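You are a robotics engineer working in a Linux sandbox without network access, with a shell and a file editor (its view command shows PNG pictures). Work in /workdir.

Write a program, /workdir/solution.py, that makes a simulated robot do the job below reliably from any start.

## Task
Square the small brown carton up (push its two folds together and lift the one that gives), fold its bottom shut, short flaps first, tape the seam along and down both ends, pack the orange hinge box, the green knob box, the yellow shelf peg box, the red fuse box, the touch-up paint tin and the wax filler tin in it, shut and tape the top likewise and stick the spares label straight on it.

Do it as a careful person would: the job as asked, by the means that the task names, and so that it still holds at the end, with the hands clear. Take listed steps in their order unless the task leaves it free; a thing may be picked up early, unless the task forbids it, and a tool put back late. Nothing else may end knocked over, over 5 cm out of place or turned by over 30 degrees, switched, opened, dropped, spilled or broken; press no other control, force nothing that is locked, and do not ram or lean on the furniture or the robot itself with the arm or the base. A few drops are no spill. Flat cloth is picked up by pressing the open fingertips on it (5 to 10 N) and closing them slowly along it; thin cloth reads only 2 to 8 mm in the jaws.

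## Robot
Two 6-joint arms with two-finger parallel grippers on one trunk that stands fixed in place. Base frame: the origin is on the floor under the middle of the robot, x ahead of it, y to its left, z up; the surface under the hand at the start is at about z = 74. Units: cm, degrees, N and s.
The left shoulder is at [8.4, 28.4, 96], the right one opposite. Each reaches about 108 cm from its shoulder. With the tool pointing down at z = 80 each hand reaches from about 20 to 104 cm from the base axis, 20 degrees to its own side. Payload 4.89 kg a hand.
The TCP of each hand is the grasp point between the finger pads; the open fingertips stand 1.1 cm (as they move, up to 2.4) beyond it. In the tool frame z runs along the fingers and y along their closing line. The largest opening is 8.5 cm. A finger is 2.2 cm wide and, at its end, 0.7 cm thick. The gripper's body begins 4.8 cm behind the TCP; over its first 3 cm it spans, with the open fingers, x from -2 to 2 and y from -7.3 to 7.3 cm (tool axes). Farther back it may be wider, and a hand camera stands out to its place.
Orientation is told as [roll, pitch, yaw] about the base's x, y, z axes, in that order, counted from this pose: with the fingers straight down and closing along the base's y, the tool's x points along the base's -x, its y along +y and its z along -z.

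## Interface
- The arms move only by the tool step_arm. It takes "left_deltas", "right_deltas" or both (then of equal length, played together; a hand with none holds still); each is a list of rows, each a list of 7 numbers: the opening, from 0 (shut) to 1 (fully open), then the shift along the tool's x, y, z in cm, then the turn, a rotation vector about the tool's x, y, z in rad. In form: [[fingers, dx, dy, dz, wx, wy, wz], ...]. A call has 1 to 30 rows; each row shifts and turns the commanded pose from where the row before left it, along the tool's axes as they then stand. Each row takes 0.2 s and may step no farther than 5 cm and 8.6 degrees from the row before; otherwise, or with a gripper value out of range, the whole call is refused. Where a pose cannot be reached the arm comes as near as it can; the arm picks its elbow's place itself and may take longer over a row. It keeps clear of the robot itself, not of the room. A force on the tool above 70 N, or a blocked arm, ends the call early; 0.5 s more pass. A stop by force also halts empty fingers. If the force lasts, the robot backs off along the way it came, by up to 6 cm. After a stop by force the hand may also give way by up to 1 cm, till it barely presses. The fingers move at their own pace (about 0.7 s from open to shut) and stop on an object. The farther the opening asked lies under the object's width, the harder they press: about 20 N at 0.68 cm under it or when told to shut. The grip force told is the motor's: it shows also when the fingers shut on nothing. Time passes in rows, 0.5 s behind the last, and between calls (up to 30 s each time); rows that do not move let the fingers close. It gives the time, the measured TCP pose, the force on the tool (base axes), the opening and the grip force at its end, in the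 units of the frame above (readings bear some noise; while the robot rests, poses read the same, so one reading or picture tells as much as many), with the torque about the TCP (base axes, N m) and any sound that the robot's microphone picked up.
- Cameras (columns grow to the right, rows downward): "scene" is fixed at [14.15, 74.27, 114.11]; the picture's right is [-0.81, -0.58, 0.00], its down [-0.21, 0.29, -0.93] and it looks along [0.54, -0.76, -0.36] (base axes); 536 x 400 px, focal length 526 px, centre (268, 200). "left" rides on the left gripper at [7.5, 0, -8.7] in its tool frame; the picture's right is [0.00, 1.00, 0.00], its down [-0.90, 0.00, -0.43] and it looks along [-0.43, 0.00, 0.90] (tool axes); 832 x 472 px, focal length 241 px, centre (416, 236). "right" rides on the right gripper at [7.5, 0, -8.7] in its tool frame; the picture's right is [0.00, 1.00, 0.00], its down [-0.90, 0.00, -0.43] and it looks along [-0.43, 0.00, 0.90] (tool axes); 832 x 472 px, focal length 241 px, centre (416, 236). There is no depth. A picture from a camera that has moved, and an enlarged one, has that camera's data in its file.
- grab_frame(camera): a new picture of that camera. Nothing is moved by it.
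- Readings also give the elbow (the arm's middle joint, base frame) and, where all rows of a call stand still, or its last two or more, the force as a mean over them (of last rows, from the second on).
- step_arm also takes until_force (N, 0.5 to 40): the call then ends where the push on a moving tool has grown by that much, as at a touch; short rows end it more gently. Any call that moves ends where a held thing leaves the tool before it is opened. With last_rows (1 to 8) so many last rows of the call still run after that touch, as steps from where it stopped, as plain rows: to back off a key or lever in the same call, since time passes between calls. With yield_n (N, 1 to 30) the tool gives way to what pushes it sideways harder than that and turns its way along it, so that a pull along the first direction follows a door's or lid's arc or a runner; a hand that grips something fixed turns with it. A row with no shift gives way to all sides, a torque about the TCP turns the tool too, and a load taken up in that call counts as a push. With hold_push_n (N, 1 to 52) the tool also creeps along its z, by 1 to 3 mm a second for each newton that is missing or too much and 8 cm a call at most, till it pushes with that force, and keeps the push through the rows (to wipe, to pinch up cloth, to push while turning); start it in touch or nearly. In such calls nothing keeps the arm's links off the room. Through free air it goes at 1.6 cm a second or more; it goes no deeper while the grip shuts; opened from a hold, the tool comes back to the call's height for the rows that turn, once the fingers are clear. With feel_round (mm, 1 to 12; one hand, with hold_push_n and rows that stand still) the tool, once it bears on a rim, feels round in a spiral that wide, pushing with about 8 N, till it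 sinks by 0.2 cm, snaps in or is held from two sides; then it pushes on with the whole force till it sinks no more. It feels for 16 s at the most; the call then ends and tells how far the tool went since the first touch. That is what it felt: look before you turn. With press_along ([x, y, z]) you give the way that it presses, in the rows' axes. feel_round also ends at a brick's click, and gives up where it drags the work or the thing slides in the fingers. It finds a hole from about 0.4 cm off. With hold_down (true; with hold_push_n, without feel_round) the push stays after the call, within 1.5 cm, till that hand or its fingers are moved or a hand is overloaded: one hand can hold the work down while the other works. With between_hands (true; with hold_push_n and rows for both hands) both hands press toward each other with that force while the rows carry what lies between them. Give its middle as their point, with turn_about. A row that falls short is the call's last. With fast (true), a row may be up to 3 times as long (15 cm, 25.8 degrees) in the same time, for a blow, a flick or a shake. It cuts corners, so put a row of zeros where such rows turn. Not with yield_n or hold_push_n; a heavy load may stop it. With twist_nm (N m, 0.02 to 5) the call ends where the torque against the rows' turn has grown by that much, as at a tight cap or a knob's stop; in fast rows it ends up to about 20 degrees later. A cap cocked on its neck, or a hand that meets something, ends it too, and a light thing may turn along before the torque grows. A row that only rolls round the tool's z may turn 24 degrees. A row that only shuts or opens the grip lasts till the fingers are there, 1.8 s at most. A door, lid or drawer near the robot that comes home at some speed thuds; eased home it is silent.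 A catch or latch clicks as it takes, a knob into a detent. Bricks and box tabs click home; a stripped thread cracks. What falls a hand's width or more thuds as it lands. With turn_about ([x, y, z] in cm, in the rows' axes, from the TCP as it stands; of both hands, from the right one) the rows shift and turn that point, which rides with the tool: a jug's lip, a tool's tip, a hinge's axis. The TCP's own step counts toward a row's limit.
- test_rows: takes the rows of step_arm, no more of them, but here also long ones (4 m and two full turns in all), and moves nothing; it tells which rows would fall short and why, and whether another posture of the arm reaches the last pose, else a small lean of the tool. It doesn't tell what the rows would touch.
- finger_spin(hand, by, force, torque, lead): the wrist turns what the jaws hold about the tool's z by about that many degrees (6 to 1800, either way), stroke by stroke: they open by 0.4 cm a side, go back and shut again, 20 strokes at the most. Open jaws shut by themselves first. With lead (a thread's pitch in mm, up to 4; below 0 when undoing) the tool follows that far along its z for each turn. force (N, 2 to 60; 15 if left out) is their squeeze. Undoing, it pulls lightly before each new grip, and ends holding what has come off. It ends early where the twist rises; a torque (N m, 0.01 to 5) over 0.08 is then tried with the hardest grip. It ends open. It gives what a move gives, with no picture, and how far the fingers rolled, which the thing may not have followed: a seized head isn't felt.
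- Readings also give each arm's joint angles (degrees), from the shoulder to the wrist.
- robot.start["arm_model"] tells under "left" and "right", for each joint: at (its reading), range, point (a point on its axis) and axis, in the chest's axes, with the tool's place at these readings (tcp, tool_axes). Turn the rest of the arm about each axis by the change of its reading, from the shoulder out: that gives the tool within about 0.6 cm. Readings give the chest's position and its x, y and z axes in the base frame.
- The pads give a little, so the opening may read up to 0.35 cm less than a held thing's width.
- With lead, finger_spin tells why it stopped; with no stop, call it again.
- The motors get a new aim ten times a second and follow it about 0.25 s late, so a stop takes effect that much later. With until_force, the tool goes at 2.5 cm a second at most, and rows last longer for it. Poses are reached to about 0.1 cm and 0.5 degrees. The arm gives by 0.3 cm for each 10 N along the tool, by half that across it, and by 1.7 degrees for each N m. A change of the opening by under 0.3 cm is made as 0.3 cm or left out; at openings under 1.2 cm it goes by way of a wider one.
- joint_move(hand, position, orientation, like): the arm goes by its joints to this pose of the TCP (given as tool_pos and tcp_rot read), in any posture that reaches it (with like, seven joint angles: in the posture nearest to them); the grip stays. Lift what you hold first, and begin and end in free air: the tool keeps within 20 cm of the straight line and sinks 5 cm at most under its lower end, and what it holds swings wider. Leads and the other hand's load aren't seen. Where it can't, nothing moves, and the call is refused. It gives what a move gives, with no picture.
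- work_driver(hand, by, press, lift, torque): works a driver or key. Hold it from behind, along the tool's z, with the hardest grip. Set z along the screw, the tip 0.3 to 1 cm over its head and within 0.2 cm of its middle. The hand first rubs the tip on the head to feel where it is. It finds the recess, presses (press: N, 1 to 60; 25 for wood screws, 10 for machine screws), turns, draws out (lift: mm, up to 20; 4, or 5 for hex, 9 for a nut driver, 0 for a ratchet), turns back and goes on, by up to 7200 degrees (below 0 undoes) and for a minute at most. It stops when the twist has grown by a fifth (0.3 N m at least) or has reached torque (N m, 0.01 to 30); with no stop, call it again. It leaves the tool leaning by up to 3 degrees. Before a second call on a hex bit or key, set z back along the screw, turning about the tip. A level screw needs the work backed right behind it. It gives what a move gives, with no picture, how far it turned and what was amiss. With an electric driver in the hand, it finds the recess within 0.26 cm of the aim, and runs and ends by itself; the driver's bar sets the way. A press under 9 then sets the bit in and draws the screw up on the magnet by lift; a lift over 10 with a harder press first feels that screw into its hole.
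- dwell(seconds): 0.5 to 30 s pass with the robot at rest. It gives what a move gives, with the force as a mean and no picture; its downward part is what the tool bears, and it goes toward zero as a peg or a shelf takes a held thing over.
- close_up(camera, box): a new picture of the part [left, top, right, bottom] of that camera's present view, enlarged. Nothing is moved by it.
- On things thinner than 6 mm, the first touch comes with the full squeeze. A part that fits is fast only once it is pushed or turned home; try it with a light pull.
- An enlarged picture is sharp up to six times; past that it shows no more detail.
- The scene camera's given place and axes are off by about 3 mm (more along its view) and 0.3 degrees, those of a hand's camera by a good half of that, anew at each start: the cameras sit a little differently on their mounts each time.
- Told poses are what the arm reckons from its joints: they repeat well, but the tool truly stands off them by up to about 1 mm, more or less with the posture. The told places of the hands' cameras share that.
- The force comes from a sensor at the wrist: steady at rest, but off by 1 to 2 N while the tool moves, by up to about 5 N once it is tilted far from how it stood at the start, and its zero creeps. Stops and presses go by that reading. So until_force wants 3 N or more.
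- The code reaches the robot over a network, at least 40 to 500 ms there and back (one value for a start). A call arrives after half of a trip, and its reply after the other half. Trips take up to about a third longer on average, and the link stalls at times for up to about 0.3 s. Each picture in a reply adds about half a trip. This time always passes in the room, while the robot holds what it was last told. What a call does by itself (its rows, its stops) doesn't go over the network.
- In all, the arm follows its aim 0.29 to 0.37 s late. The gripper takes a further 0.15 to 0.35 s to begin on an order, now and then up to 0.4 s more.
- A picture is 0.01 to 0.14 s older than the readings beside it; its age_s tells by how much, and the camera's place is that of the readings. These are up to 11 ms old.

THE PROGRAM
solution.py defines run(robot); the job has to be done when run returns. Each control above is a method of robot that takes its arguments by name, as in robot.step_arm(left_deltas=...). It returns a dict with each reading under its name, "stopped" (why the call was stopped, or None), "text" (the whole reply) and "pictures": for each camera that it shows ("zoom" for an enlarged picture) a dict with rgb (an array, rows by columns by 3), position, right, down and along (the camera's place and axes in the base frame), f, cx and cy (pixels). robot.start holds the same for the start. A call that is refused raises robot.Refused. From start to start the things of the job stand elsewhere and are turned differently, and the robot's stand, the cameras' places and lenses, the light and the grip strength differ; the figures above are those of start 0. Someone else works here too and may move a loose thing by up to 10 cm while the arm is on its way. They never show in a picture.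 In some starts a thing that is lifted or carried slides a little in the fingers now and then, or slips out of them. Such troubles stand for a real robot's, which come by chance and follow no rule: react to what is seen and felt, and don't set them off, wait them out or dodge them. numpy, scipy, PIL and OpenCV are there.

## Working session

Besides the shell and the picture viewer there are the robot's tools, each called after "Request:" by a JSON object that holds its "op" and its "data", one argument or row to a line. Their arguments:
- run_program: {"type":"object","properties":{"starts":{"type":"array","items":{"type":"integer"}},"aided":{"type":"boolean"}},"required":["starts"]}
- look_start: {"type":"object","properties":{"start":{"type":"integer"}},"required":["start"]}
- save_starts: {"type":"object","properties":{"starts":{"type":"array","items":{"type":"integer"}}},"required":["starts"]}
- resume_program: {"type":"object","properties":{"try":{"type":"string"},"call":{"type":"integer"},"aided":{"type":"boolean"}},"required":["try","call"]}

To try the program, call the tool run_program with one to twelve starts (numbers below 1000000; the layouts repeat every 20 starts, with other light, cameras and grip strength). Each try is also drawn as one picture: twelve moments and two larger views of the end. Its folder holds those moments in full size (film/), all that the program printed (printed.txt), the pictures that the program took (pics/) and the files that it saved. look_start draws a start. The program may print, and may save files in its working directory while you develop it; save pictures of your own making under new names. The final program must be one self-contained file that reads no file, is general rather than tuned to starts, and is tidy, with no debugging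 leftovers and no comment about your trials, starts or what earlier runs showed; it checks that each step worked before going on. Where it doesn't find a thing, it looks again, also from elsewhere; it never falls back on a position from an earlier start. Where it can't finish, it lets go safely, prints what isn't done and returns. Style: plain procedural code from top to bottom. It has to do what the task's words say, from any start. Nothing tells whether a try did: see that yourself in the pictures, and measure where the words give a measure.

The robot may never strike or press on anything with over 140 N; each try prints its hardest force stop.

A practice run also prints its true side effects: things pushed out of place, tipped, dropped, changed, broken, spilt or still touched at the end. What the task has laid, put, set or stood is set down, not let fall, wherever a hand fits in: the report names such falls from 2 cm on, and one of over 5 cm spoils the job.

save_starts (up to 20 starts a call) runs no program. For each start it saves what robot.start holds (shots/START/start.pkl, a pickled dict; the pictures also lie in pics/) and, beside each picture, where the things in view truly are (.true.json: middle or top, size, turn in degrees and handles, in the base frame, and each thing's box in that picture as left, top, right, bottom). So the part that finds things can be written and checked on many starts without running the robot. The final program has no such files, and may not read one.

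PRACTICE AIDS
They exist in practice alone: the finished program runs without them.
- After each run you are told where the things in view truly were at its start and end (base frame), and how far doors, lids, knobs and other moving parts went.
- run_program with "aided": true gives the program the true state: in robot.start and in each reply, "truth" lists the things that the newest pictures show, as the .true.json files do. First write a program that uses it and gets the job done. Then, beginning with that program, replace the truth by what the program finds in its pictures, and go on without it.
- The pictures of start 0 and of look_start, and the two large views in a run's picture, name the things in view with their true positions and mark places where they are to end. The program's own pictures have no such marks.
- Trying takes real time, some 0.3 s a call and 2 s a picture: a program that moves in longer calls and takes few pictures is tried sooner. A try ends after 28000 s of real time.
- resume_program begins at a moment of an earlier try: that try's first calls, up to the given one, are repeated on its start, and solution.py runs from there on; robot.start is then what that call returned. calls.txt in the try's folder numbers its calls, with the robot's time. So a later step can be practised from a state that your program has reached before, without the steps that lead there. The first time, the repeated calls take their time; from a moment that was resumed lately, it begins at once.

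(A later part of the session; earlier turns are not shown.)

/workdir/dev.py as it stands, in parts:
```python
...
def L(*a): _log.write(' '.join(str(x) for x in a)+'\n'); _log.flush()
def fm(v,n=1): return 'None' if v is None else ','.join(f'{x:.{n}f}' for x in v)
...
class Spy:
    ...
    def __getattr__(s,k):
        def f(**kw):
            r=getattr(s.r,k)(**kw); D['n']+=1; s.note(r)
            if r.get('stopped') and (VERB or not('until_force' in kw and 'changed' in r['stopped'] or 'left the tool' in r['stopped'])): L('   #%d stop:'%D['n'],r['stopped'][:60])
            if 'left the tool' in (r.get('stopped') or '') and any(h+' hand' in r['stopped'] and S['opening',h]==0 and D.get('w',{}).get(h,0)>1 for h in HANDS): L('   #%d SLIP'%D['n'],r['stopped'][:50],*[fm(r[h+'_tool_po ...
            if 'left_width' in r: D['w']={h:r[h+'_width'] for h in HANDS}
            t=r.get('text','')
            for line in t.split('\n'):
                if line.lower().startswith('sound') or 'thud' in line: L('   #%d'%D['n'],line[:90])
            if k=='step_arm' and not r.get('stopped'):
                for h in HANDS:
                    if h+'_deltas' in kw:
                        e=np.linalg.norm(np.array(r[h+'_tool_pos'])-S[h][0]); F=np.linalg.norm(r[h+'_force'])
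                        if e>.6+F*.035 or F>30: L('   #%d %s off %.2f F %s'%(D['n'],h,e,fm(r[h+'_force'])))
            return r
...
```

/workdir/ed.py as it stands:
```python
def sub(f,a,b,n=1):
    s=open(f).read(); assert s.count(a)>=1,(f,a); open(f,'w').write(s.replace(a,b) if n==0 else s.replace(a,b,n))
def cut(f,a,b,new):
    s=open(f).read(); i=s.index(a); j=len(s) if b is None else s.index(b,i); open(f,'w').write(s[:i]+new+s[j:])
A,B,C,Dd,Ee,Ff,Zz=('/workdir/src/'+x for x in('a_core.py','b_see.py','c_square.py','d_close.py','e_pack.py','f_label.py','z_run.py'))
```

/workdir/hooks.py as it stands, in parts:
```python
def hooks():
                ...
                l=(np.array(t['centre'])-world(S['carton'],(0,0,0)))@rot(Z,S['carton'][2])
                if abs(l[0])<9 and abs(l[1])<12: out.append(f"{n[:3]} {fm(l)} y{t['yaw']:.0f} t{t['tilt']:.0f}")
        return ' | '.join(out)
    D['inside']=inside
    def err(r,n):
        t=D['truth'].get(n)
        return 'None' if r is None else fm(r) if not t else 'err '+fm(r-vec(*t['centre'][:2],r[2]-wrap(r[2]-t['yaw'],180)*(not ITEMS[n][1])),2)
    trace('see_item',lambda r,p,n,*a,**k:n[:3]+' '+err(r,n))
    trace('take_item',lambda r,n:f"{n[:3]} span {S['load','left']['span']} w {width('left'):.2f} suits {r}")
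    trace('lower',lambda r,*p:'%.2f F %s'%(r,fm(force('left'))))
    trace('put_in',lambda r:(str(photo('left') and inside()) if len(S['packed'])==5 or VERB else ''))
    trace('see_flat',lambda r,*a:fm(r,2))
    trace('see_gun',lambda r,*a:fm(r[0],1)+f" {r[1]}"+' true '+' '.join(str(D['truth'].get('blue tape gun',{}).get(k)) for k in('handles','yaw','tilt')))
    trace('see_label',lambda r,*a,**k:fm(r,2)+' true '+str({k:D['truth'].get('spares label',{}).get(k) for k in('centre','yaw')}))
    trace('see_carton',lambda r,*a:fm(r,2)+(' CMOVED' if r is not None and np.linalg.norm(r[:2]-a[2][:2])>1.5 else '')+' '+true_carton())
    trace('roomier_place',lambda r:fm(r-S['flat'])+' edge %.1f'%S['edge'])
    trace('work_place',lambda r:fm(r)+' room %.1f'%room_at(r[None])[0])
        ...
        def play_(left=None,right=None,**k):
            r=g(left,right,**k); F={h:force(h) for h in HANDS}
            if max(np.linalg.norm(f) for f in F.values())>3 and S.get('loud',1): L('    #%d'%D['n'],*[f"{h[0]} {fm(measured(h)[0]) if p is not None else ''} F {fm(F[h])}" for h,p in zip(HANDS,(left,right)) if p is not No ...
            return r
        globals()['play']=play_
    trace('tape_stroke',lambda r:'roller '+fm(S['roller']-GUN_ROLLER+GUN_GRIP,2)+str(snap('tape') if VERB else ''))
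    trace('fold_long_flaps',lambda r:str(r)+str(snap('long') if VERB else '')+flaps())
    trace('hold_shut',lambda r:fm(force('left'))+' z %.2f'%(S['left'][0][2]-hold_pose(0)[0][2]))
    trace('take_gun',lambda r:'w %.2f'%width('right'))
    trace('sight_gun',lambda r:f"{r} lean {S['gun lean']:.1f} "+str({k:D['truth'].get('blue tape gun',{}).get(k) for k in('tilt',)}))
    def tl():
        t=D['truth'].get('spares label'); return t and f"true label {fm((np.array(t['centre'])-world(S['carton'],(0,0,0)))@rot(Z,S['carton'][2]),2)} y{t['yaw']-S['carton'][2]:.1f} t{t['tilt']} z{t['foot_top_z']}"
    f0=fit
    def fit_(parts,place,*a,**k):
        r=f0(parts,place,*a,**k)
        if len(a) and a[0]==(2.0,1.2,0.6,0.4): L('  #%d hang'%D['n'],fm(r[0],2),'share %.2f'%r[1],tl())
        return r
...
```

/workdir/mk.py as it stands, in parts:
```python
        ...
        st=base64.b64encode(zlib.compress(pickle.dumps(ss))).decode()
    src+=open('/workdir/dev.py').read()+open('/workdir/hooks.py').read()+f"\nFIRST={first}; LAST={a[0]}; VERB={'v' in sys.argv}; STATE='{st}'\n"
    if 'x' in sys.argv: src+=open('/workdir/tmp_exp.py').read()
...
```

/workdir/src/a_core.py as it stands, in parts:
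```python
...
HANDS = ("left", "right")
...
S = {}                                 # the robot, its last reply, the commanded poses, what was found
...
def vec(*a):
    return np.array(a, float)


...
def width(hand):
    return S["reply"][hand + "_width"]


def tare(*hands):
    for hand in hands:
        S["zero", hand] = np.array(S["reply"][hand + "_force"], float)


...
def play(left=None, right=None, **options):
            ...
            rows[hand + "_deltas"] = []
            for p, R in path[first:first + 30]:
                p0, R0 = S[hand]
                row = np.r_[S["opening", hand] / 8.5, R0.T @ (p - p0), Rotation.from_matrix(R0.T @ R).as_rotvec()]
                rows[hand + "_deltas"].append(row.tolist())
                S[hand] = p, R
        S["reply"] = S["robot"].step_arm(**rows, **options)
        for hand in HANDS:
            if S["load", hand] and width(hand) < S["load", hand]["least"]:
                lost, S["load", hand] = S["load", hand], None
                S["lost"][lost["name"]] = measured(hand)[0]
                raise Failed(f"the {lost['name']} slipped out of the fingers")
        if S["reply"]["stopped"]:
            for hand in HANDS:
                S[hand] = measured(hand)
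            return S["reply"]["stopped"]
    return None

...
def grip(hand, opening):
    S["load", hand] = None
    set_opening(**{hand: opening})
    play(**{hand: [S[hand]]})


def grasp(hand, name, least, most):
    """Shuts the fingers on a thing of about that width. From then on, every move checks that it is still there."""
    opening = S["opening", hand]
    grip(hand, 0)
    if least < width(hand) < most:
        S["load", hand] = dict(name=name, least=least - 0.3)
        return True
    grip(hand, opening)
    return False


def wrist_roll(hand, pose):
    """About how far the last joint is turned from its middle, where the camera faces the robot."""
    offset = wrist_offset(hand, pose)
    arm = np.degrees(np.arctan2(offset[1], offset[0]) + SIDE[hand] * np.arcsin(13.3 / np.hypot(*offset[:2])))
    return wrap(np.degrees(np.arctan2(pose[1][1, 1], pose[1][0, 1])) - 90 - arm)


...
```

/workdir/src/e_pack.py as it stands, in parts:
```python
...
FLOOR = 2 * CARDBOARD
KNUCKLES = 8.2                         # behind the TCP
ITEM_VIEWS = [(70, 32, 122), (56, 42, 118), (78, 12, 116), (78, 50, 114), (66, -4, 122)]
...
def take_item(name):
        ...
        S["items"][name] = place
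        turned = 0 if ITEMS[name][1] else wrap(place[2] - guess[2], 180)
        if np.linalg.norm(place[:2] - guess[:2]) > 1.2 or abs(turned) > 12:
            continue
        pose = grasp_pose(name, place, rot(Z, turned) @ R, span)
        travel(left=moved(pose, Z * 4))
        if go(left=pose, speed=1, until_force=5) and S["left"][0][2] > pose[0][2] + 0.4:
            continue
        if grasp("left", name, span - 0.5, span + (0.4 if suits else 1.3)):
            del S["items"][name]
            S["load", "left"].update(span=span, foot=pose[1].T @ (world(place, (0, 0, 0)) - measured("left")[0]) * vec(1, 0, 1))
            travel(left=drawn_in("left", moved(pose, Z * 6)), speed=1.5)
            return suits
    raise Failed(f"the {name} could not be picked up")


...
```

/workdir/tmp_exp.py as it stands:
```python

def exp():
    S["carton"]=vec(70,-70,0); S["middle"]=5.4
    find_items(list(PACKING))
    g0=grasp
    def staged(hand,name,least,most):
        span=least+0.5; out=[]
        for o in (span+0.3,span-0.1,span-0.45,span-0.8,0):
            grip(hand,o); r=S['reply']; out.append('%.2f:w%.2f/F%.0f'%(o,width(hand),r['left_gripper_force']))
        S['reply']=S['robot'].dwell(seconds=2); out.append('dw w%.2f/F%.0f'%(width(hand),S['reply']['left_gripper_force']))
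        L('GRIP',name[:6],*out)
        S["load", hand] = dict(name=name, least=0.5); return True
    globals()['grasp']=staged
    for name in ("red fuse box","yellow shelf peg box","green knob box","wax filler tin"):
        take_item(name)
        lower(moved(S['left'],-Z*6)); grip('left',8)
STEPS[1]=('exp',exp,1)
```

Request:
{"op": "run_program", "data": {
  "starts": [62,64,67,4],
  "aided": true
}}

```text
start 62: the program ran to its end; ended at 125 s after 73 calls; force stops 0; side effects: none; picture: runs/057_start62/film.png
truly, at the start (base frame, cm): small brown carton middle [71.9, 1.8, 74.2], turned -70.0 degrees; orange hinge box middle [89.6, 24.6, 75.8], turned -151.0 degrees; small brown carton inside top [67.7, 0.2, 81.6], turned -70.0 degrees; green knob box middle [75.4, 38.3, 75.8], turned 37.0 degrees; yellow shelf peg box middle [94.3, 7.1, 75.3], turned -16.0 degrees; red fuse box middle [76.7, 23.9, 75.4], turned 104.0 degrees; touch-up paint tin middle [86.2, 34.7, 76.0], turned 106.0 degrees; wax filler tin middle [98.0, 40.1, 75.2], turned -157.0 degrees; spares label middle [83.0, -45.9, 81.5], turned -104.0 degrees; small brown carton back bottom flap middle [68.7, -14.8, 75.1], turned to 0.0 degrees (shut 90.0, open 0.0); small brown carton front bottom flap middle [63.7, -1.3, 74.2], turned to 0.0 degrees (shut 90.0, open 0.0); small brown carton left bottom flap middle [62.9, 1.9, 74.8], turned to 0.0 degrees (shut 90.0, open 0.0); small brown carton right bottom flap middle [70.2, -17.8, 74.4], turned to -0.0 degrees (shut 90.0, open 0.0); small brown carton back wall middle [76.9, -11.8, 75.1], turned to 178.0 degrees (shut 90.0, open 0.0); small brown carton left wall middle [70.8, 4.8, 74.8], turned to 2.0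 degrees (shut 90.0, open 0.0); blue tape gun middle [78.7, -28.9, 76.9], turned 5.0 degrees
truly, at the end (base frame, cm): orange hinge box middle [89.6, 24.6, 75.8], turned -151.0 degrees; small brown carton inside top [67.7, 0.2, 81.6], turned -70.0 degrees; green knob box middle [75.4, 38.3, 75.8], turned 37.0 degrees; yellow shelf peg box middle [94.3, 7.1, 75.3], turned -16.0 degrees; red fuse box middle [76.6, 23.7, 75.4], turned 104.0 degrees; touch-up paint tin middle [86.2, 34.7, 76.0], turned 106.0 degrees; wax filler tin middle [98.0, 40.0, 75.2], turned -157.0 degrees; spares label middle [83.0, -45.9, 81.5], turned -104.0 degrees
truly, parts that move: small brown carton back bottom flap turns from 90 (shut) to 0 (open) degrees: 0 at the start, 0 to 0 on the way, 0 at the end; small brown carton front bottom flap turns from 90 (shut) to 0 (open) degrees: 0 at the start, 0 to 0 on the way, 0 at the end; small brown carton left bottom flap turns from 90 (shut) to 0 (open) degrees: 0 at the start, 0 to 0 on the way, 0 at the end; small brown carton right bottom flap turns from 90 (shut) to 0 (open) degrees: -0 at the start, -0 to -0 on the way, -0 at the end; small brown carton back wall turns from 90 (shut) to 0 (open) degrees: 178 at the start, 178 to 178 on the way, 178 at the end; small brown carton left wall turns from 90 (shut) to 0 (open) degrees: 2 at the start, 2 to 2 on the way, 2 at the end; small brown carton left top flap turns from 90 (shut) to 0 (open) degrees: 0 at the start, 0 to 0 on the way, 0 at the end; small brown carton front top flap turns from 90 (shut) to 0 (open) degrees: 0 at the start, 0 to 0 on the way, 0 at the end
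The carton is packed, taped and labelled.

start 64: the program ran to its end; ended at 134 s after 73 calls; force stops 0; side effects: spares fuses broken; picture: runs/057_start64/film.png
truly, at the start (base frame, cm): small brown carton middle [63.0, 13.5, 74.2], turned -88.0 degrees; orange hinge box middle [63.0, 45.0, 75.8], turned 64.0 degrees; small brown carton inside top [58.5, 13.3, 81.6], turned -88.0 degrees; green knob box middle [73.2, 47.7, 75.8], turned -26.0 degrees; yellow shelf peg box middle [61.6, 30.5, 75.3], turned -155.0 degrees; red fuse box middle [89.6, 20.6, 75.4], turned 51.0 degrees; touch-up paint tin middle [90.5, 36.1, 76.0], turned 128.0 degrees; wax filler tin middle [87.8, 44.3, 75.2], turned -165.0 degrees; spares label middle [74.2, -39.5, 81.5], turned -90.0 degrees; small brown carton right bottom flap middle [55.3, -4.6, 74.4], turned to -0.0 degrees (shut 90.0, open 0.0); small brown carton back wall middle [63.5, -1.0, 75.1], turned to 178.0 degrees (shut 90.0, open 0.0); small brown carton back bottom flap middle [54.8, -1.3, 75.1], turned to 0.0 degrees (shut 90.0, open 0.0); blue tape gun middle [71.3, -25.1, 76.9], turned 2.0 degrees; small brown carton back top flap middle [72.3, -0.7, 75.1], turned to 0.0 degrees (shut 90.0, open 0.0); small brown carton front bottom flap middle [54.2, 13.1, 74.2], turned to 0.0 degrees (shut 90.0, open 0.0); label dispenser middle [75.7, -39.5, 77.7], turned -90.0 degrees
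truly, at the end (base frame, cm): small brown carton middle [63.0, 13.5, 74.2], turned -88.0 degrees; orange hinge box middle [63.0, 45.0, 75.8], turned 64.0 degrees; small brown carton inside top [58.5, 13.3, 81.6], turned -88.0 degrees; green knob box middle [73.2, 47.6, 75.8], turned -27.0 degrees; yellow shelf peg box middle [61.5, 30.4, 75.3], turned -155.0 degrees; red fuse box middle [89.6, 20.5, 75.4], turned 52.0 degrees; touch-up paint tin middle [90.5, 36.1, 76.0], turned 128.0 degrees; wax filler tin middle [87.8, 44.2, 75.2], turned -166.0 degrees; spares label middle [74.2, -39.5, 81.5], turned -90.0 degrees
truly, parts that move: small brown carton right bottom flap turns from 90 (shut) to 0 (open) degrees: -0 at the start, -0 to -0 on the way, -0 at the end; small brown carton back wall turns from 90 (shut) to 0 (open) degrees: 178 at the start, 178 to 178 on the way, 178 at the end; small brown carton back bottom flap turns from 90 (shut) to 0 (open) degrees: 0 at the start, 0 to 0 on the way, 0 at the end; small brown carton back top flap turns from 90 (shut) to 0 (open) degrees: 0 at the start, 0 to 0 on the way, 0 at the end; small brown carton front bottom flap turns from 90 (shut) to 0 (open) degrees: 0 at the start, 0 to 0 on the way, 0 at the end; small brown carton left top flap turns from 90 (shut) to 0 (open) degrees: 0 at the start, 0 to 0 on the way, 0 at the end; small brown carton front top flap turns from 90 (shut) to 0 (open) degrees: 0 at the start, 0 to 0 on the way, 0 at the end; small brown carton left wall turns from 90 (shut) to 0 (open) degrees: 2 at the start, 2 to 2 on the way, 2 at the end
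The carton is packed, taped and labelled.

start 67: the program ran to its end; ended at 95 s after 57 calls; force stops 0; side effects: spares knobs was dropped, not set down; green knob box was let fall 5 cm into its place; picture: runs/057_start67/film.png
truly, at the start (base frame, cm): small brown carton middle [61.6, 15.7, 74.2], turned -87.0 degrees; orange hinge box middle [52.3, 42.0, 75.8], turned -4.0 degrees; small brown carton inside top [57.2, 15.5, 81.6], turned -87.0 degrees; green knob box middle [73.0, 43.8, 75.8], turned 26.0 degrees; yellow shelf peg box middle [82.8, -3.8, 75.3], turned -104.0 degrees; red fuse box middle [68.1, 34.7, 75.4], turned -1.0 degrees; touch-up paint tin middle [84.5, 9.7, 76.0], turned -86.0 degrees; wax filler tin middle [86.3, 36.2, 75.2], turned -140.0 degrees; spares label middle [66.3, -49.1, 81.5], turned -101.0 degrees; small brown carton back bottom flap middle [53.5, 0.8, 75.1], turned to 0.0 degrees (shut 90.0, open 0.0); small brown carton right bottom flap middle [54.1, -2.4, 74.4], turned to -0.0 degrees (shut 90.0, open 0.0); small brown carton back wall middle [62.3, 1.2, 75.1], turned to 178.0 degrees (shut 90.0, open 0.0); small brown carton back top flap middle [71.0, 1.6, 75.1], turned to 0.0 degrees (shut 90.0, open 0.0); small brown carton front bottom flap middle [52.9, 15.3, 74.2], turned to 0.0 degrees (shut 90.0, open 0.0); small brown carton left bottom flap middle [53.1, 18.6, 74.8], turned to 0.0 degrees (shut 90.0, open 0.0); small brown carton left wall middle [61.5, 19.0, 74.8], turned to 2.0 degrees (shut 90.0, open 0.0)
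truly, at the end (base frame, cm): small brown carton middle [61.6, 15.7, 74.2], turned -87.0 degrees; orange hinge box middle [52.3, 42.0, 75.8], turned -4.0 degrees; small brown carton inside top [57.2, 15.5, 81.6], turned -87.0 degrees; green knob box middle [73.2, 43.1, 75.8], turned 25.0 degrees; yellow shelf peg box middle [82.8, -3.8, 75.3], turned -104.0 degrees; red fuse box middle [68.1, 34.7, 75.4], turned 0.0 degrees; touch-up paint tin middle [84.5, 9.7, 76.0], turned -86.0 degrees; wax filler tin middle [86.3, 36.2, 75.2], turned -140.0 degrees; spares label middle [66.3, -49.1, 81.5], turned -101.0 degrees; small brown carton left top flap middle [69.8, 19.3, 74.8], turned to 0.0 degrees (shut 90.0, open 0.0); small brown carton left wall middle [61.5, 19.0, 74.8], turned to 2.0 degrees (shut 90.0, open 0.0)
truly, parts that move: small brown carton back bottom flap turns from 90 (shut) to 0 (open) degrees: 0 at the start, 0 to 0 on the way, 0 at the end; small brown carton right bottom flap turns from 90 (shut) to 0 (open) degrees: -0 at the start, -0 to -0 on the way, -0 at the end; small brown carton back wall turns from 90 (shut) to 0 (open) degrees: 178 at the start, 178 to 178 on the way, 178 at the end; small brown carton back top flap turns from 90 (shut) to 0 (open) degrees: 0 at the start, 0 to 0 on the way, 0 at the end; small brown carton front bottom flap turns from 90 (shut) to 0 (open) degrees: 0 at the start, 0 to 0 on the way, 0 at the end; small brown carton left bottom flap turns from 90 (shut) to 0 (open) degrees: 0 at the start, 0 to 0 on the way, 0 at the end; small brown carton left wall turns from 90 (shut) to 0 (open) degrees: 2 at the start, 2 to 2 on the way, 2 at the end; small brown carton left top flap turns from 90 (shut) to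 0 (open) degrees: 0 at the start, 0 to 0 on the way, 0 at the end
Trouble at the step 'exp': the green knob box slipped out of the fingers.
Not done: exp.

start 4: the program ran to its end; ended at 113 s after 73 calls; force stops 0; side effects: none; picture: runs/057_start4/film.png
truly, at the start (base frame, cm): small brown carton middle [63.0, 13.5, 74.2], turned -88.0 degrees; orange hinge box middle [63.0, 45.0, 75.8], turned 64.0 degrees; small brown carton inside top [58.5, 13.3, 81.6], turned -88.0 degrees; green knob box middle [73.2, 47.7, 75.8], turned -26.0 degrees; yellow shelf peg box middle [61.6, 30.5, 75.3], turned -155.0 degrees; red fuse box middle [89.6, 20.6, 75.4], turned 51.0 degrees; touch-up paint tin middle [90.5, 36.1, 76.0], turned 128.0 degrees; wax filler tin middle [87.8, 44.3, 75.2], turned -165.0 degrees; spares label middle [74.3, -39.5, 81.5], turned -90.0 degrees; small brown carton back bottom flap middle [54.8, -1.3, 75.1], turned to 0.0 degrees (shut 90.0, open 0.0); small brown carton right bottom flap middle [55.3, -4.6, 74.4], turned to -0.0 degrees (shut 90.0, open 0.0); small brown carton back wall middle [63.5, -1.0, 75.1], turned to 178.0 degrees (shut 90.0, open 0.0); small brown carton back top flap middle [72.3, -0.7, 75.1], turned to 0.0 degrees (shut 90.0, open 0.0); small brown carton front bottom flap middle [54.2, 13.2, 74.2], turned to 0.0 degrees (shut 90.0, open 0.0); small brown carton left bottom flap middle [54.5, 16.4, 74.8], turned to 0.0 degrees (shut 90.0, open 0.0); small brown carton left wall middle [62.9, 16.7, 74.8], turned to 2.0 degrees (shut 90.0, open 0.0)
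truly, at the end (base frame, cm): small brown carton middle [63.0, 13.5, 74.2], turned -88.0 degrees; orange hinge box middle [63.0, 45.0, 75.8], turned 64.0 degrees; small brown carton inside top [58.5, 13.3, 81.6], turned -88.0 degrees; green knob box middle [73.2, 47.7, 75.8], turned -26.0 degrees; yellow shelf peg box middle [61.5, 30.4, 75.3], turned -155.0 degrees; red fuse box middle [89.7, 20.6, 75.4], turned 52.0 degrees; touch-up paint tin middle [90.5, 36.1, 76.0], turned 128.0 degrees; wax filler tin middle [87.8, 44.2, 75.2], turned -165.0 degrees; spares label middle [74.3, -39.5, 81.5], turned -90.0 degrees
truly, parts that move: small brown carton back bottom flap turns from 90 (shut) to 0 (open) degrees: 0 at the start, 0 to 0 on the way, 0 at the end; small brown carton right bottom flap turns from 90 (shut) to 0 (open) degrees: -0 at the start, -0 to -0 on the way, -0 at the end; small brown carton back wall turns from 90 (shut) to 0 (open) degrees: 178 at the start, 178 to 178 on the way, 178 at the end; small brown carton back top flap turns from 90 (shut) to 0 (open) degrees: 0 at the start, 0 to 0 on the way, 0 at the end; small brown carton front bottom flap turns from 90 (shut) to 0 (open) degrees: 0 at the start, 0 to 0 on the way, 0 at the end; small brown carton left bottom flap turns from 90 (shut) to 0 (open) degrees: 0 at the start, 0 to 0 on the way, 0 at the end; small brown carton left wall turns from 90 (shut) to 0 (open) degrees: 2 at the start, 2 to 2 on the way, 2 at the end; small brown carton left top flap turns from 90 (shut) to 0 (open) degrees: 0 at the start, 0 to 0 on the way, 0 at the end
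The carton is packed, taped and labelled.
```

```bash
cd /workdir && for d in runs/057_start*; do echo $d; grep -E 'GRIP|heard|FAILED' $d/log.txt; done
```

```text
runs/057_start4
GRIP red fu 5.30:w5.31/F0 4.90:w5.04/F2 4.55:w5.01/F10 4.20:w4.95/F20 0.00:w4.95/F20 dw w4.95/F21
GRIP yellow 5.80:w5.85/F0 5.40:w5.52/F1 5.05:w5.43/F10 4.70:w5.40/F21 0.00:w5.40/F21 dw w5.40/F20
GRIP green  3.90:w3.93/F0 3.50:w3.60/F2 3.15:w3.57/F12 2.80:w3.57/F21 0.00:w3.57/F21 dw w3.57/F21
GRIP wax fi 5.30:w5.28/F0 4.90:w4.95/F2 4.55:w4.95/F20 4.20:w4.95/F20 0.00:w4.95/F20 dw w4.95/F19
runs/057_start62
GRIP red fu 3.30:w3.33/F0 2.90:w3.00/F1 2.55:w2.95/F15 2.20:w2.85/F24 0.00:w2.67/F32 dw w2.67/F33
GRIP yellow 4.30:w4.33/F0 3.90:w4.00/F2 3.55:w3.95/F13 3.20:w3.92/F24 0.00:w3.88/F38 dw w3.88/F38
GRIP green  3.90:w3.92/F0 3.50:w3.60/F3 3.15:w3.55/F17 2.80:w3.52/F30 0.00:w3.52/F39 dw w3.52/F39
GRIP wax fi 5.30:w5.35/F0 4.90:w4.95/F0 4.55:w4.95/F19 4.20:w4.95/F24 0.00:w4.95/F38 dw w4.95/F38
runs/057_start64
GRIP red fu 5.30:w5.32/F0 4.90:w5.05/F3 4.55:w4.90/F18 4.20:w4.64/F20 0.00:w4.33/F36 dw w4.33/F36
GRIP yellow 5.80:w5.78/F0 5.40:w5.47/F3 5.05:w5.40/F17 4.70:w5.32/F27 0.00:w5.24/F38 dw w5.24/F39
GRIP green  3.90:w3.91/F0 3.50:w3.61/F2 3.15:w3.53/F21 2.80:w3.53/F40 0.00:w3.53/F40 dw w3.53/F41
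GRIP wax fi 5.30:w5.28/F0 4.90:w4.98/F2 4.55:w4.98/F18 4.20:w4.98/F41 0.00:w4.98/F41 dw w4.98/F41
runs/057_start67
GRIP red fu 3.30:w3.32/F0 2.90:w2.99/F1 2.55:w2.96/F19 2.20:w2.87/F36 0.00:w2.87/F36 dw w2.87/F37
GRIP yellow 5.80:w5.85/F0 5.40:w5.47/F1 5.05:w5.41/F18 4.70:w5.32/F36 0.00:w5.32/F35 dw w5.32/F35
GRIP green  3.90:w3.88/F0 3.50:w3.60/F4 3.15:w3.55/F21 2.80:w3.52/F39 0.00:w3.52/F38 dw w3.52/F39
FAILED #53 Failed('the green knob box slipped out of the fingers')
```

```bash
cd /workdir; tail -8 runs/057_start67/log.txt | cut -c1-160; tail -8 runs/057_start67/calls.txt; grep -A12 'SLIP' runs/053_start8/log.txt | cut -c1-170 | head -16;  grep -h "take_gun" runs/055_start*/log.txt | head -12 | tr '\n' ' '
```

```text
GRIP yellow 5.80:w5.85/F0 5.40:w5.47/F1 5.05:w5.41/F18 4.70:w5.32/F36 0.00:w5.32/F35 dw w5.32/F35
  #36 take_item yel span 5.5 w 5.32 suits True
  #38 lower 0.13 F -0.2,-0.3,0.8
  #43 see_item gre err 0.12,0.10,0.01
GRIP green  3.90:w3.88/F0 3.50:w3.60/F4 3.15:w3.55/F21 2.80:w3.52/F39 0.00:w3.52/F38 dw w3.52/F39
   #52 SLIP stopped in row 4 (left hand): the held thing left  73.2,43.9,83.7
FAILED #53 Failed('the green knob box slipped out of the fingers')
== end (call 57, clock 95, real 106) 
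50 83.5 s step_arm
51 86.1 s dwell
52 88.0 s step_arm
53 89.0 s step_arm
54 91.0 s step_arm
55 92.0 s step_arm
56 94.2 s step_arm
57 95.2 s step_arm
   #297 SLIP stopped in row 12 (left hand): the held thing left 67.4,12.8,97.8
   #297 heard: thud
FAILED #297 Failed('the green knob box slipped out of the fingers')
== 6 pack it (call 301, clock 584, real 650) 
  #304 see_carton 63.03,2.92,1.38 share 0.81 true c 55.7,3.2,79.2 y91.0 t90 lw=91 ltf=0 bw=89 ftf=1 btf=0 rw=91 rtf=-0
  #307 see_item gre err -0.06,-0.32,-0.47
  #307 see_item red err 0.13,-0.15,-0.66
  #307 see_item tou None
  #309 see_item tou err 0.24,-0.12,0.00
  #312 see_item gre err -0.34,-0.06,-0.39
  #316 take_item gre span 7.0 w 7.25 suits False
  #321 lower 0.08 F 0.6,-2.6,1.5
  #326 see_item gre err 0.16,-0.15,0.20
  #67 take_gun w 2.20   #75 take_gun w 2.18   #67 take_gun w 2.18   #144 take_gun w 2.18   #160 take_gun w 2.18   #353 take_gun w 2.18   #369 take_gun w 2.18   #83 take_gun w 2.21   #68 take_gun w 2.20   #146 take_gun w 2.20   #76 take_gun w 2.20   #145 take_gun w 2.20 
```

```bash
cd /workdir && cat > p1.py <<'E'
from ed import *
sub(A,'''            if S["load", hand] and width(hand) < S["load", hand]["least"]:
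''','''            if S["load", hand] and (width(hand) < S["load", hand]["least"] or grip_force(hand) < 2.5):
''')
sub(A,'''def tare(*hands):''','''def grip_force(hand):
    return S["reply"][hand + "_gripper_force"]


def tare(*hands):''')
cut(A,'def grasp(hand','def wrist_roll','''def grasp(hand, name, least, most, openings=(0,)):
    """Closes on a thing of about that width, through these openings, until it is held firmly.

    From then on, every move checks that it is still there."""
    before = S["opening", hand]
    for opening in openings:
        grip(hand, opening)
        if grip_force(hand) > 9.5:
            break
    if least < width(hand) < most and grip_force(hand) > 6:
        S["load", hand] = dict(name=name, least=least - 0.3)
        return True
    grip(hand, before)
    return False


''')
sub(Ee,'''span + (0.4 if suits else 1.3)):''','''span + (0.4 if suits else 1.3), span - GENTLE):''')
sub(Ee,'''KNUCKLES = 8.2 ''','''GENTLE = vec(0.3, 0.62, 0.94)          # openings under an item's width; the full grip would crush the boxes
KNUCKLES = 8.2 ''')
sub('/workdir/hooks.py',"""w {width('left'):.2f} suits {r}""","""w {width('left'):.2f} o {S['opening','left']:.2f} F {grip_force('left'):.0f} suits {r}""")
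sub('/workdir/hooks.py',"""'w %.2f'%width('right'))""","""'w %.2f F %.0f'%(width('right'),grip_force('right')))""")
sub('/workdir/dev.py',"""h+' hand' in r['stopped'] and S['opening',h]==0 and D.get('w',{}).get(h,0)>1 for h in HANDS): L('   #%d SLIP'%D['n'],r['stopped'][:50],*[fm(r[h+'_tool_pos']) for h in HANDS if S['opening',h]==0])""","""S['load',h] for h in HANDS): L('   #%d SLIP'%D['n'],*[fm(r[h+'_tool_pos'])+' w %.2f F %.0f'%(r[h+'_width'],r[h+'_gripper_force']) for h in HANDS if S['load',h]])""")
E
python3 p1.py && python3 mk.py 9
```

```text
(no output)
```

Request:
{"op": "run_program", "data": {
  "starts": [64,68,69,70,71,72,73,74,75,76,77,78],
  "aided": true
}}

```text
start 64: the program ran to its end; ended at 1218 s after 623 calls; force stops 0; side effects: none; picture: runs/058_start64/film.png
truly, at the start (base frame, cm): small brown carton middle [63.0, 13.5, 74.2], turned -88.0 degrees; orange hinge box middle [63.0, 45.0, 75.8], turned 64.0 degrees; small brown carton inside top [58.5, 13.3, 81.6], turned -88.0 degrees; green knob box middle [73.2, 47.7, 75.8], turned -26.0 degrees; yellow shelf peg box middle [61.6, 30.5, 75.3], turned -155.0 degrees; red fuse box middle [89.6, 20.6, 75.4], turned 51.0 degrees; touch-up paint tin middle [90.5, 36.1, 76.0], turned 128.0 degrees; wax filler tin middle [87.8, 44.3, 75.2], turned -165.0 degrees; spares label middle [74.2, -39.5, 81.5], turned -90.0 degrees; small brown carton right bottom flap middle [55.3, -4.6, 74.4], turned to -0.0 degrees (shut 90.0, open 0.0); small brown carton back wall middle [63.5, -1.0, 75.1], turned to 178.0 degrees (shut 90.0, open 0.0); small brown carton back bottom flap middle [54.8, -1.3, 75.1], turned to 0.0 degrees (shut 90.0, open 0.0); blue tape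 gun middle [71.3, -25.1, 76.9], turned 2.0 degrees; small brown carton back top flap middle [72.3, -0.7, 75.1], turned to 0.0 degrees (shut 90.0, open 0.0); small brown carton front bottom flap middle [54.2, 13.1, 74.2], turned to 0.0 degrees (shut 90.0, open 0.0); label dispenser middle [75.7, -39.5, 77.7], turned -90.0 degrees
truly, at the end (base frame, cm): small brown carton middle [77.4, 3.0, 79.2], turned -89.0 degrees; spares label middle [66.5, 2.7, 84.5], turned 1.0 degrees; small brown carton right top flap middle [70.2, -4.0, 83.9], turned to 89.9 degrees (shut 90.0, open 0.0); small brown carton left top flap middle [69.8, 10.0, 83.9], turned to 89.9 degrees (shut 90.0, open 0.0); small brown carton front top flap middle [73.7, 2.9, 84.3], turned to 90.1 degrees (shut 90.0, open 0.0); small brown carton back top flap middle [66.2, 3.1, 84.3], turned to 90.3 degrees (shut 90.0, open 0.0); small brown carton right wall middle [70.1, -7.6, 79.2], turned to 91.1 degrees (shut 90.0, open 0.0); small brown carton left wall middle [69.8, 13.7, 79.2], turned to 91.1 degrees (shut 90.0, open 0.0); small brown carton back wall middle [62.6, 3.1, 79.2], turned to 88.9 degrees (shut 90.0, open 0.0); blue tape gun middle [71.4, -25.0, 76.9], turned 1.0 degrees; label dispenser middle [75.7, -39.5, 77.7], turned -90.0 degrees
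truly, parts that move: small brown carton right bottom flap turns from 90 (shut) to 0 (open) degrees: -0 at the start, -0 to 162.2 on the way, 89.7 at the end; small brown carton back wall turns from 90 (shut) to 0 (open) degrees: 178 at the start, 45 to 178 on the way, 88.9 at the end; small brown carton back bottom flap turns from 90 (shut) to 0 (open) degrees: 0 at the start, 0 to 90.3 on the way, 90 at the end; small brown carton back top flap turns from 90 (shut) to 0 (open) degrees: 0 at the start, 0 to 90.3 on the way, 90.3 at the end; small brown carton front bottom flap turns from 90 (shut) to 0 (open) degrees: 0 at the start, 0 to 90.3 on the way, 90 at the end; small brown carton left wall turns from 90 (shut) to 0 (open) degrees: 2 at the start, 2 to 135 on the way, 91.1 at the end; small brown carton left bottom flap turns from 90 (shut) to 0 (open) degrees: 0 at the start, 0 to 163.2 on the way, 89.7 at the end; small brown carton left top flap turns from 90 (shut) to 0 (open) degrees: 0 at the start, 0 to 153.1 on the way, 89.9 at the end
The carton is packed, taped and labelled.

start 68: the program ran to its end; ended at 1154 s after 631 calls; force stops 0; side effects: none; picture: runs/058_start68/film.png
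truly, at the start (base frame, cm): small brown carton middle [61.6, 12.3, 74.2], turned -70.0 degrees; orange hinge box middle [83.7, 29.5, 75.8], turned -4.0 degrees; small brown carton inside top [57.4, 10.8, 81.6], turned -70.0 degrees; green knob box middle [72.1, 40.7, 75.8], turned -144.0 degrees; yellow shelf peg box middle [73.3, 31.9, 75.3], turned 74.0 degrees; red fuse box middle [78.5, 18.7, 75.4], turned 141.0 degrees; touch-up paint tin middle [92.0, 39.8, 76.0], turned 67.0 degrees; wax filler tin middle [61.3, 35.8, 75.2], turned 28.0 degrees; spares label middle [72.8, -48.5, 81.5], turned -118.0 degrees; small brown carton back bottom flap middle [58.3, -4.3, 75.1], turned to 0.0 degrees (shut 90.0, open 0.0); small brown carton back wall middle [66.6, -1.3, 75.1], turned to 178.0 degrees (shut 90.0, open 0.0); small brown carton front bottom flap middle [53.3, 9.3, 74.2], turned to 0.0 degrees (shut 90.0, open 0.0); small brown carton left bottom flap middle [52.6, 12.5, 74.8], turned to 0.0 degrees (shut 90.0, open 0.0); small brown carton back top flap middle [74.8, 1.7, 75.1], turned to 0.0 degrees (shut 90.0, open 0.0); small brown carton left wall middle [60.4, 15.4, 74.8], turned to 2.0 degrees (shut 90.0, open 0.0); small brown carton left top flap middle [68.3, 18.3, 74.8], turned to 0.0 degrees (shut 90.0, open 0.0)
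truly, at the end (base frame, cm): small brown carton middle [77.2, 2.8, 79.2], turned -91.0 degrees; spares label middle [66.3, 2.7, 84.5], turned -1.0 degrees; small brown carton left top flap middle [69.8, 9.8, 83.9], turned to 90.0 degrees (shut 90.0, open 0.0); small brown carton right top flap middle [69.7, -4.2, 83.9], turned to 90.0 degrees (shut 90.0, open 0.0); small brown carton front top flap middle [73.5, 2.8, 84.3], turned to 90.2 degrees (shut 90.0, open 0.0); small brown carton back top flap middle [66.0, 2.8, 84.3], turned to 90.3 degrees (shut 90.0, open 0.0); small brown carton left wall middle [69.9, 13.5, 79.2], turned to 89.6 degrees (shut 90.0, open 0.0); small brown carton right wall middle [69.7, -7.9, 79.2], turned to 89.6 degrees (shut 90.0, open 0.0); small brown carton back wall middle [62.3, 2.9, 79.2], turned to 90.4 degrees (shut 90.0, open 0.0); blue tape gun middle [70.0, -27.5, 76.9], turned 8.0 degrees
truly, parts that move: small brown carton back bottom flap turns from 90 (shut) to 0 (open) degrees: 0 at the start, 0 to 90.3 on the way, 90 at the end; small brown carton back wall turns from 90 (shut) to 0 (open) degrees: 178 at the start, 45 to 178 on the way, 90.4 at the end; small brown carton front bottom flap turns from 90 (shut) to 0 (open) degrees: 0 at the start, 0 to 90.3 on the way, 90 at the end; small brown carton left bottom flap turns from 90 (shut) to 0 (open) degrees: 0 at the start, 0 to 172 on the way, 89.7 at the end; small brown carton back top flap turns from 90 (shut) to 0 (open) degrees: 0 at the start, 0 to 90.3 on the way, 90.3 at the end; small brown carton left wall turns from 90 (shut) to 0 (open) degrees: 2 at the start, 2 to 135 on the way, 89.6 at the end; small brown carton left top flap turns from 90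 (shut) to 0 (open) degrees: 0 at the start, 0 to 153.3 on the way, 90 at the end; small brown carton right bottom flap turns from 90 (shut) to 0 (open) degrees: -0 at the start, -0 to 154.5 on the way, 89.7 at the end
The carton is packed, taped and labelled.

start 69: the program ran to its end; ended at 1295 s after 646 calls; force stops 0; side effects: none; picture: runs/058_start69/film.png
truly, at the start (base frame, cm): small brown carton middle [68.5, 10.2, 74.2], turned -90.0 degrees; orange hinge box middle [60.4, 40.9, 75.8], turned -101.0 degrees; small brown carton inside top [64.0, 10.2, 81.6], turned -90.0 degrees; green knob box middle [89.0, 30.9, 75.8], turned -44.0 degrees; yellow shelf peg box middle [55.1, 26.2, 75.3], turned -156.0 degrees; red fuse box middle [73.9, 25.6, 75.4], turned 44.0 degrees; touch-up paint tin middle [74.0, 43.2, 76.0], turned -168.0 degrees; wax filler tin middle [75.6, 35.8, 75.2], turned 65.0 degrees; spares label middle [74.2, -39.5, 81.5], turned -90.0 degrees; small brown carton back bottom flap middle [59.7, -4.3, 75.1], turned to 0.0 degrees (shut 90.0, open 0.0); small brown carton right bottom flap middle [60.1, -7.5, 74.4], turned to -0.0 degrees (shut 90.0, open 0.0); small brown carton back wall middle [68.5, -4.3, 75.1], turned to 178.0 degrees (shut 90.0, open 0.0); small brown carton back top flap middle [77.3, -4.3, 75.1], turned to 0.0 degrees (shut 90.0, open 0.0); blue tape gun middle [71.3, -25.1, 76.9], turned 2.0 degrees; small brown carton front bottom flap middle [59.7, 10.2, 74.2], turned to 0.0 degrees (shut 90.0, open 0.0); small brown carton left bottom flap middle [60.1, 13.5, 74.8], turned to 0.0 degrees (shut 90.0, open 0.0)
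truly, at the end (base frame, cm): small brown carton middle [77.5, 2.8, 79.2], turned -90.0 degrees; spares label middle [66.8, 2.6, 84.5], turned 2.0 degrees; small brown carton right top flap middle [70.3, -4.1, 83.9], turned to 89.9 degrees (shut 90.0, open 0.0); small brown carton left top flap middle [70.0, 9.9, 83.9], turned to 89.9 degrees (shut 90.0, open 0.0); small brown carton front top flap middle [73.9, 2.8, 84.3], turned to 90.1 degrees (shut 90.0, open 0.0); small brown carton back top flap middle [66.4, 3.0, 84.3], turned to 90.2 degrees (shut 90.0, open 0.0); small brown carton right wall middle [70.2, -7.8, 79.2], turned to 91.1 degrees (shut 90.0, open 0.0); small brown carton left wall middle [70.0, 13.6, 79.2], turned to 91.1 degrees (shut 90.0, open 0.0); small brown carton back wall middle [62.7, 3.0, 79.2], turned to 88.9 degrees (shut 90.0, open 0.0); blue tape gun middle [72.3, -25.2, 76.9], turned 1.0 degrees; label dispenser middle [75.7, -39.5, 77.7], turned -90.0 degrees
truly, parts that move: small brown carton back bottom flap turns from 90 (shut) to 0 (open) degrees: 0 at the start, 0 to 90.3 on the way, 90 at the end; small brown carton right bottom flap turns from 90 (shut) to 0 (open) degrees: -0 at the start, -0 to 166.4 on the way, 89.7 at the end; small brown carton back wall turns from 90 (shut) to 0 (open) degrees: 178 at the start, 45 to 178 on the way, 88.9 at the end; small brown carton back top flap turns from 90 (shut) to 0 (open) degrees: 0 at the start, -0.4 to 90.3 on the way, 90.2 at the end; small brown carton front bottom flap turns from 90 (shut) to 0 (open) degrees: 0 at the start, 0 to 90.4 on the way, 90 at the end; small brown carton left bottom flap turns from 90 (shut) to 0 (open) degrees: 0 at the start, 0 to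 159.6 on the way, 89.7 at the end; small brown carton left wall turns from 90 (shut) to 0 (open) degrees: 2 at the start, 2 to 135 on the way, 91.1 at the end; small brown carton left top flap turns from 90 (shut) to 0 (open) degrees: 0 at the start, 0 to 153.1 on the way, 89.9 at the end
Trouble at the step 'pack it': the green knob box slipped out of the fingers.
The carton is packed, taped and labelled.

start 70: the program ran to its end; ended at 1173 s after 658 calls; force stops 0; side effects: none; picture: runs/058_start70/film.png
truly, at the start (base frame, cm): small brown carton middle [63.9, 11.9, 74.2], turned -87.0 degrees; orange hinge box middle [53.5, 41.4, 75.8], turned 161.0 degrees; small brown carton inside top [59.5, 11.6, 81.6], turned -87.0 degrees; green knob box middle [75.7, 40.5, 75.8], turned -26.0 degrees; yellow shelf peg box middle [66.4, 39.9, 75.3], turned -136.0 degrees; red fuse box middle [82.3, 21.9, 75.4], turned 40.0 degrees; touch-up paint tin middle [81.6, 14.8, 76.0], turned 179.0 degrees; wax filler tin middle [72.2, 58.0, 75.2], turned -155.0 degrees; spares label middle [79.8, -38.1, 81.5], turned -85.0 degrees; small brown carton back bottom flap middle [56.1, -3.1, 75.1], turned to 0.0 degrees (shut 90.0, open 0.0); small brown carton right bottom flap middle [56.6, -6.3, 74.4], turned to -0.0 degrees (shut 90.0, open 0.0); small brown carton back wall middle [64.8, -2.6, 75.1], turned to 178.0 degrees (shut 90.0, open 0.0); small brown carton back top flap middle [73.5, -2.0, 75.1], turned to 0.0 degrees (shut 90.0, open 0.0); small brown carton front bottom flap middle [55.2, 11.4, 74.2], turned to 0.0 degrees (shut 90.0, open 0.0); small brown carton left bottom flap middle [55.4, 14.7, 74.8], turned to 0.0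 degrees (shut 90.0, open 0.0); blue tape gun middle [68.3, -23.4, 76.9], turned 0.0 degrees
truly, at the end (base frame, cm): small brown carton middle [72.6, 3.1, 79.2], turned -91.0 degrees; spares label middle [61.7, 2.8, 84.5], turned 0.0 degrees; small brown carton left top flap middle [65.2, 10.1, 83.9], turned to 89.7 degrees (shut 90.0, open 0.0); small brown carton right top flap middle [65.1, -3.8, 83.9], turned to 89.7 degrees (shut 90.0, open 0.0); small brown carton back top flap middle [61.4, 3.2, 84.3], turned to 90.0 degrees (shut 90.0, open 0.0); small brown carton front top flap middle [68.9, 3.1, 84.3], turned to 89.9 degrees (shut 90.0, open 0.0); small brown carton left wall middle [65.3, 13.8, 79.2], turned to 89.7 degrees (shut 90.0, open 0.0); small brown carton right wall middle [65.0, -7.5, 79.2], turned to 89.7 degrees (shut 90.0, open 0.0); small brown carton back wall middle [57.7, 3.2, 79.2], turned to 90.3 degrees (shut 90.0, open 0.0); blue tape gun middle [68.8, -23.8, 76.9], turned -1.0 degrees; small brown carton back bottom flap middle [61.4, 3.2, 74.2], turned to 90.0 degrees (shut 90.0, open 0.0); carton leaflet middle [97.4, 15.4, 87.3], turned -93.0 degrees
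truly, parts that move: small brown carton back bottom flap turns from 90 (shut) to 0 (open) degrees: 0 at the start, 0 to 90.3 on the way, 90 at the end; small brown carton right bottom flap turns from 90 (shut) to 0 (open) degrees: -0 at the start, -0 to 154.3 on the way, 89.7 at the end; small brown carton back wall turns from 90 (shut) to 0 (open) degrees: 178 at the start, 45 to 178 on the way, 90.3 at the end; small brown carton back top flap turns from 90 (shut) to 0 (open) degrees: 0 at the start, 0 to 90.3 on the way, 90 at the end; small brown carton front bottom flap turns from 90 (shut) to 0 (open) degrees: 0 at the start, 0 to 90.4 on the way, 90 at the end; small brown carton left bottom flap turns from 90 (shut) to 0 (open) degrees: 0 at the start, 0 to 171.6 on the way, 89.7 at the end; small brown carton left wall turns from 90 (shut) to 0 (open) degrees: 2 at the start, 2 to 135 on the way, 89.7 at the end; small brown carton left top flap turns from 90 (shut) to 0 (open) degrees: 0 at the start, 0 to 153 on the way, 89.7 at the end
The carton is packed, taped and labelled.

start 71: the program ran to its end; ended at 1288 s after 610 calls; force stops 0; side effects: none; picture: runs/058_start71/film.png
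truly, at the start (base frame, cm): small brown carton middle [72.1, 3.6, 74.2], turned -83.0 degrees; orange hinge box middle [69.3, 29.6, 75.8], turned -65.0 degrees; small brown carton inside top [67.7, 3.1, 81.6], turned -83.0 degrees; green knob box middle [87.6, 36.4, 75.8], turned -102.0 degrees; yellow shelf peg box middle [79.6, 38.3, 75.3], turned 142.0 degrees; red fuse box middle [98.0, 27.5, 75.4], turned 36.0 degrees; touch-up paint tin middle [88.8, 22.5, 76.0], turned -40.0 degrees; wax filler tin middle [98.6, 17.3, 75.2], turned -92.0 degrees; spares label middle [93.6, -47.8, 81.5], turned -75.0 degrees; small brown carton right bottom flap middle [65.9, -15.0, 74.4], turned to -0.0 degrees (shut 90.0, open 0.0); small brown carton back bottom flap middle [65.1, -11.8, 75.1], turned to 0.0 degrees (shut 90.0, open 0.0); small brown carton right wall middle [74.2, -14.0, 74.4], turned to 2.0 degrees (shut 90.0, open 0.0); small brown carton back wall middle [73.8, -10.8, 75.1], turned to 178.0 degrees (shut 90.0, open 0.0); small brown carton back top flap middle [82.5, -9.7, 75.1], turned to 0.0 degrees (shut 90.0, open 0.0); blue tape gun middle [84.6, -31.7, 76.9], turned -6.0 degrees; small brown carton front bottom flap middle [63.4, 2.6, 74.2], turned to 0.0 degrees (shut 90.0, open 0.0)
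truly, at the end (base frame, cm): small brown carton middle [81.4, 2.8, 79.2], turned -89.0 degrees; spares label middle [70.5, 2.6, 84.5], turned 1.0 degrees; small brown carton left top flap middle [73.7, 9.9, 83.9], turned to 89.9 degrees (shut 90.0, open 0.0); small brown carton right top flap middle [74.1, -4.1, 83.9], turned to 89.9 degrees (shut 90.0, open 0.0); small brown carton front top flap middle [77.7, 2.7, 84.3], turned to 90.1 degrees (shut 90.0, open 0.0); small brown carton back top flap middle [70.2, 3.0, 84.3], turned to 90.3 degrees (shut 90.0, open 0.0); small brown carton left wall middle [73.8, 13.6, 79.2], turned to 91.5 degrees (shut 90.0, open 0.0); small brown carton right wall middle [74.0, -7.8, 79.2], turned to 91.5 degrees (shut 90.0, open 0.0); small brown carton back wall middle [66.5, 3.0, 79.2], turned to 88.5 degrees (shut 90.0, open 0.0); blue tape gun middle [85.0, -32.2, 76.9], turned -9.0 degrees
truly, parts that move: small brown carton right bottom flap turns from 90 (shut) to 0 (open) degrees: -0 at the start, -0 to 160.9 on the way, 89.7 at the end; small brown carton back bottom flap turns from 90 (shut) to 0 (open) degrees: 0 at the start, 0 to 90.4 on the way, 90 at the end; small brown carton right wall turns from 90 (shut) to 0 (open) degrees: 2 at the start, 2 to 135 on the way, 91.5 at the end; small brown carton back wall turns from 90 (shut) to 0 (open) degrees: 178 at the start, 45 to 178 on the way, 88.5 at the end; small brown carton back top flap turns from 90 (shut) to 0 (open) degrees: 0 at the start, -0.1 to 90.3 on the way, 90.3 at the end; small brown carton front bottom flap turns from 90 (shut) to 0 (open) degrees: 0 at the start, 0 to 90.3 on the way, 90 at the end; small brown carton left wall turns from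 90 (shut) to 0 (open) degrees: 2 at the start, 2 to 135 on the way, 91.5 at the end; small brown carton left bottom flap turns from 90 (shut) to 0 (open) degrees: 0 at the start, 0 to 164.2 on the way, 89.7 at the end
The carton is packed, taped and labelled.

start 72: the program ran to its end; ended at 1181 s after 653 calls; force stops 0; side effects: none; picture: runs/058_start72/film.png
truly, at the start (base frame, cm): small brown carton middle [60.5, 1.1, 74.2], turned -105.0 degrees; orange hinge box middle [58.0, 44.4, 75.8], turned 56.0 degrees; small brown carton inside top [56.2, 2.3, 81.6], turned -105.0 degrees; green knob box middle [78.7, 26.2, 75.8], turned -70.0 degrees; yellow shelf peg box middle [75.6, 36.0, 75.3], turned -41.0 degrees; red fuse box middle [65.7, 22.1, 75.4], turned 33.0 degrees; touch-up paint tin middle [81.9, 10.3, 76.0], turned -94.0 degrees; wax filler tin middle [62.3, 31.2, 75.2], turned 149.0 degrees; spares label middle [81.1, -45.9, 81.5], turned -69.0 degrees; small brown carton back wall middle [56.7, -12.9, 75.1], turned to 178.0 degrees (shut 90.0, open 0.0); small brown carton back bottom flap middle [48.3, -10.5, 75.1], turned to 0.0 degrees (shut 90.0, open 0.0); small brown carton right bottom flap middle [47.8, -13.8, 74.4], turned to -0.0 degrees (shut 90.0, open 0.0); small brown carton back top flap middle [65.1, -15.2, 75.1], turned to 0.0 degrees (shut 90.0, open 0.0); blue tape gun middle [70.3, -28.4, 76.9], turned 0.0 degrees; small brown carton front bottom flap middle [52.1, 3.4, 74.2], turned to 0.0 degrees (shut 90.0, open 0.0); small brown carton left wall middle [61.4, 4.3, 74.8], turned to 2.0 degrees (shut 90.0, open 0.0)
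truly, at the end (base frame, cm): small brown carton middle [72.2, 2.8, 79.2], turned -90.0 degrees; spares label middle [61.3, 2.2, 84.5], turned 1.0 degrees; small brown carton right top flap middle [64.9, -4.1, 83.9], turned to 89.9 degrees (shut 90.0, open 0.0); small brown carton left top flap middle [64.6, 9.9, 83.9], turned to 89.9 degrees (shut 90.0, open 0.0); small brown carton back top flap middle [61.0, 3.0, 84.3], turned to 90.3 degrees (shut 90.0, open 0.0); small brown carton front top flap middle [68.5, 2.8, 84.3], turned to 90.2 degrees (shut 90.0, open 0.0); small brown carton right wall middle [64.8, -7.8, 79.2], turned to 90.9 degrees (shut 90.0, open 0.0); small brown carton left wall middle [64.7, 13.6, 79.2], turned to 90.9 degrees (shut 90.0, open 0.0); small brown carton back wall middle [57.3, 3.0, 79.2], turned to 89.1 degrees (shut 90.0, open 0.0); blue tape gun middle [70.8, -28.5, 76.9], turned -1.0 degrees; carton leaflet middle [98.5, -6.7, 87.3], turned -94.0 degrees
truly, parts that move: small brown carton back wall turns from 90 (shut) to 0 (open) degrees: 178 at the start, 45 to 178 on the way, 89.1 at the end; small brown carton back bottom flap turns from 90 (shut) to 0 (open) degrees: 0 at the start, 0 to 90.3 on the way, 90 at the end; small brown carton right bottom flap turns from 90 (shut) to 0 (open) degrees: -0 at the start, -0 to 161.8 on the way, 89.7 at the end; small brown carton back top flap turns from 90 (shut) to 0 (open) degrees: 0 at the start, 0 to 90.3 on the way, 90.3 at the end; small brown carton front bottom flap turns from 90 (shut) to 0 (open) degrees: 0 at the start, 0 to 90.3 on the way, 90 at the end; small brown carton left wall turns from 90 (shut) to 0 (open) degrees: 2 at the start, 2 to 135 on the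 way, 90.9 at the end; small brown carton left bottom flap turns from 90 (shut) to 0 (open) degrees: 0 at the start, 0 to 163.8 on the way, 89.7 at the end; small brown carton left top flap turns from 90 (shut) to 0 (open) degrees: 0 at the start, -1.4 to 153 on the way, 89.9 at the end
The carton is packed, taped and labelled.

start 73: the program ran to its end; ended at 1163 s after 663 calls; force stops 0; side effects: none; picture: runs/058_start73/film.png
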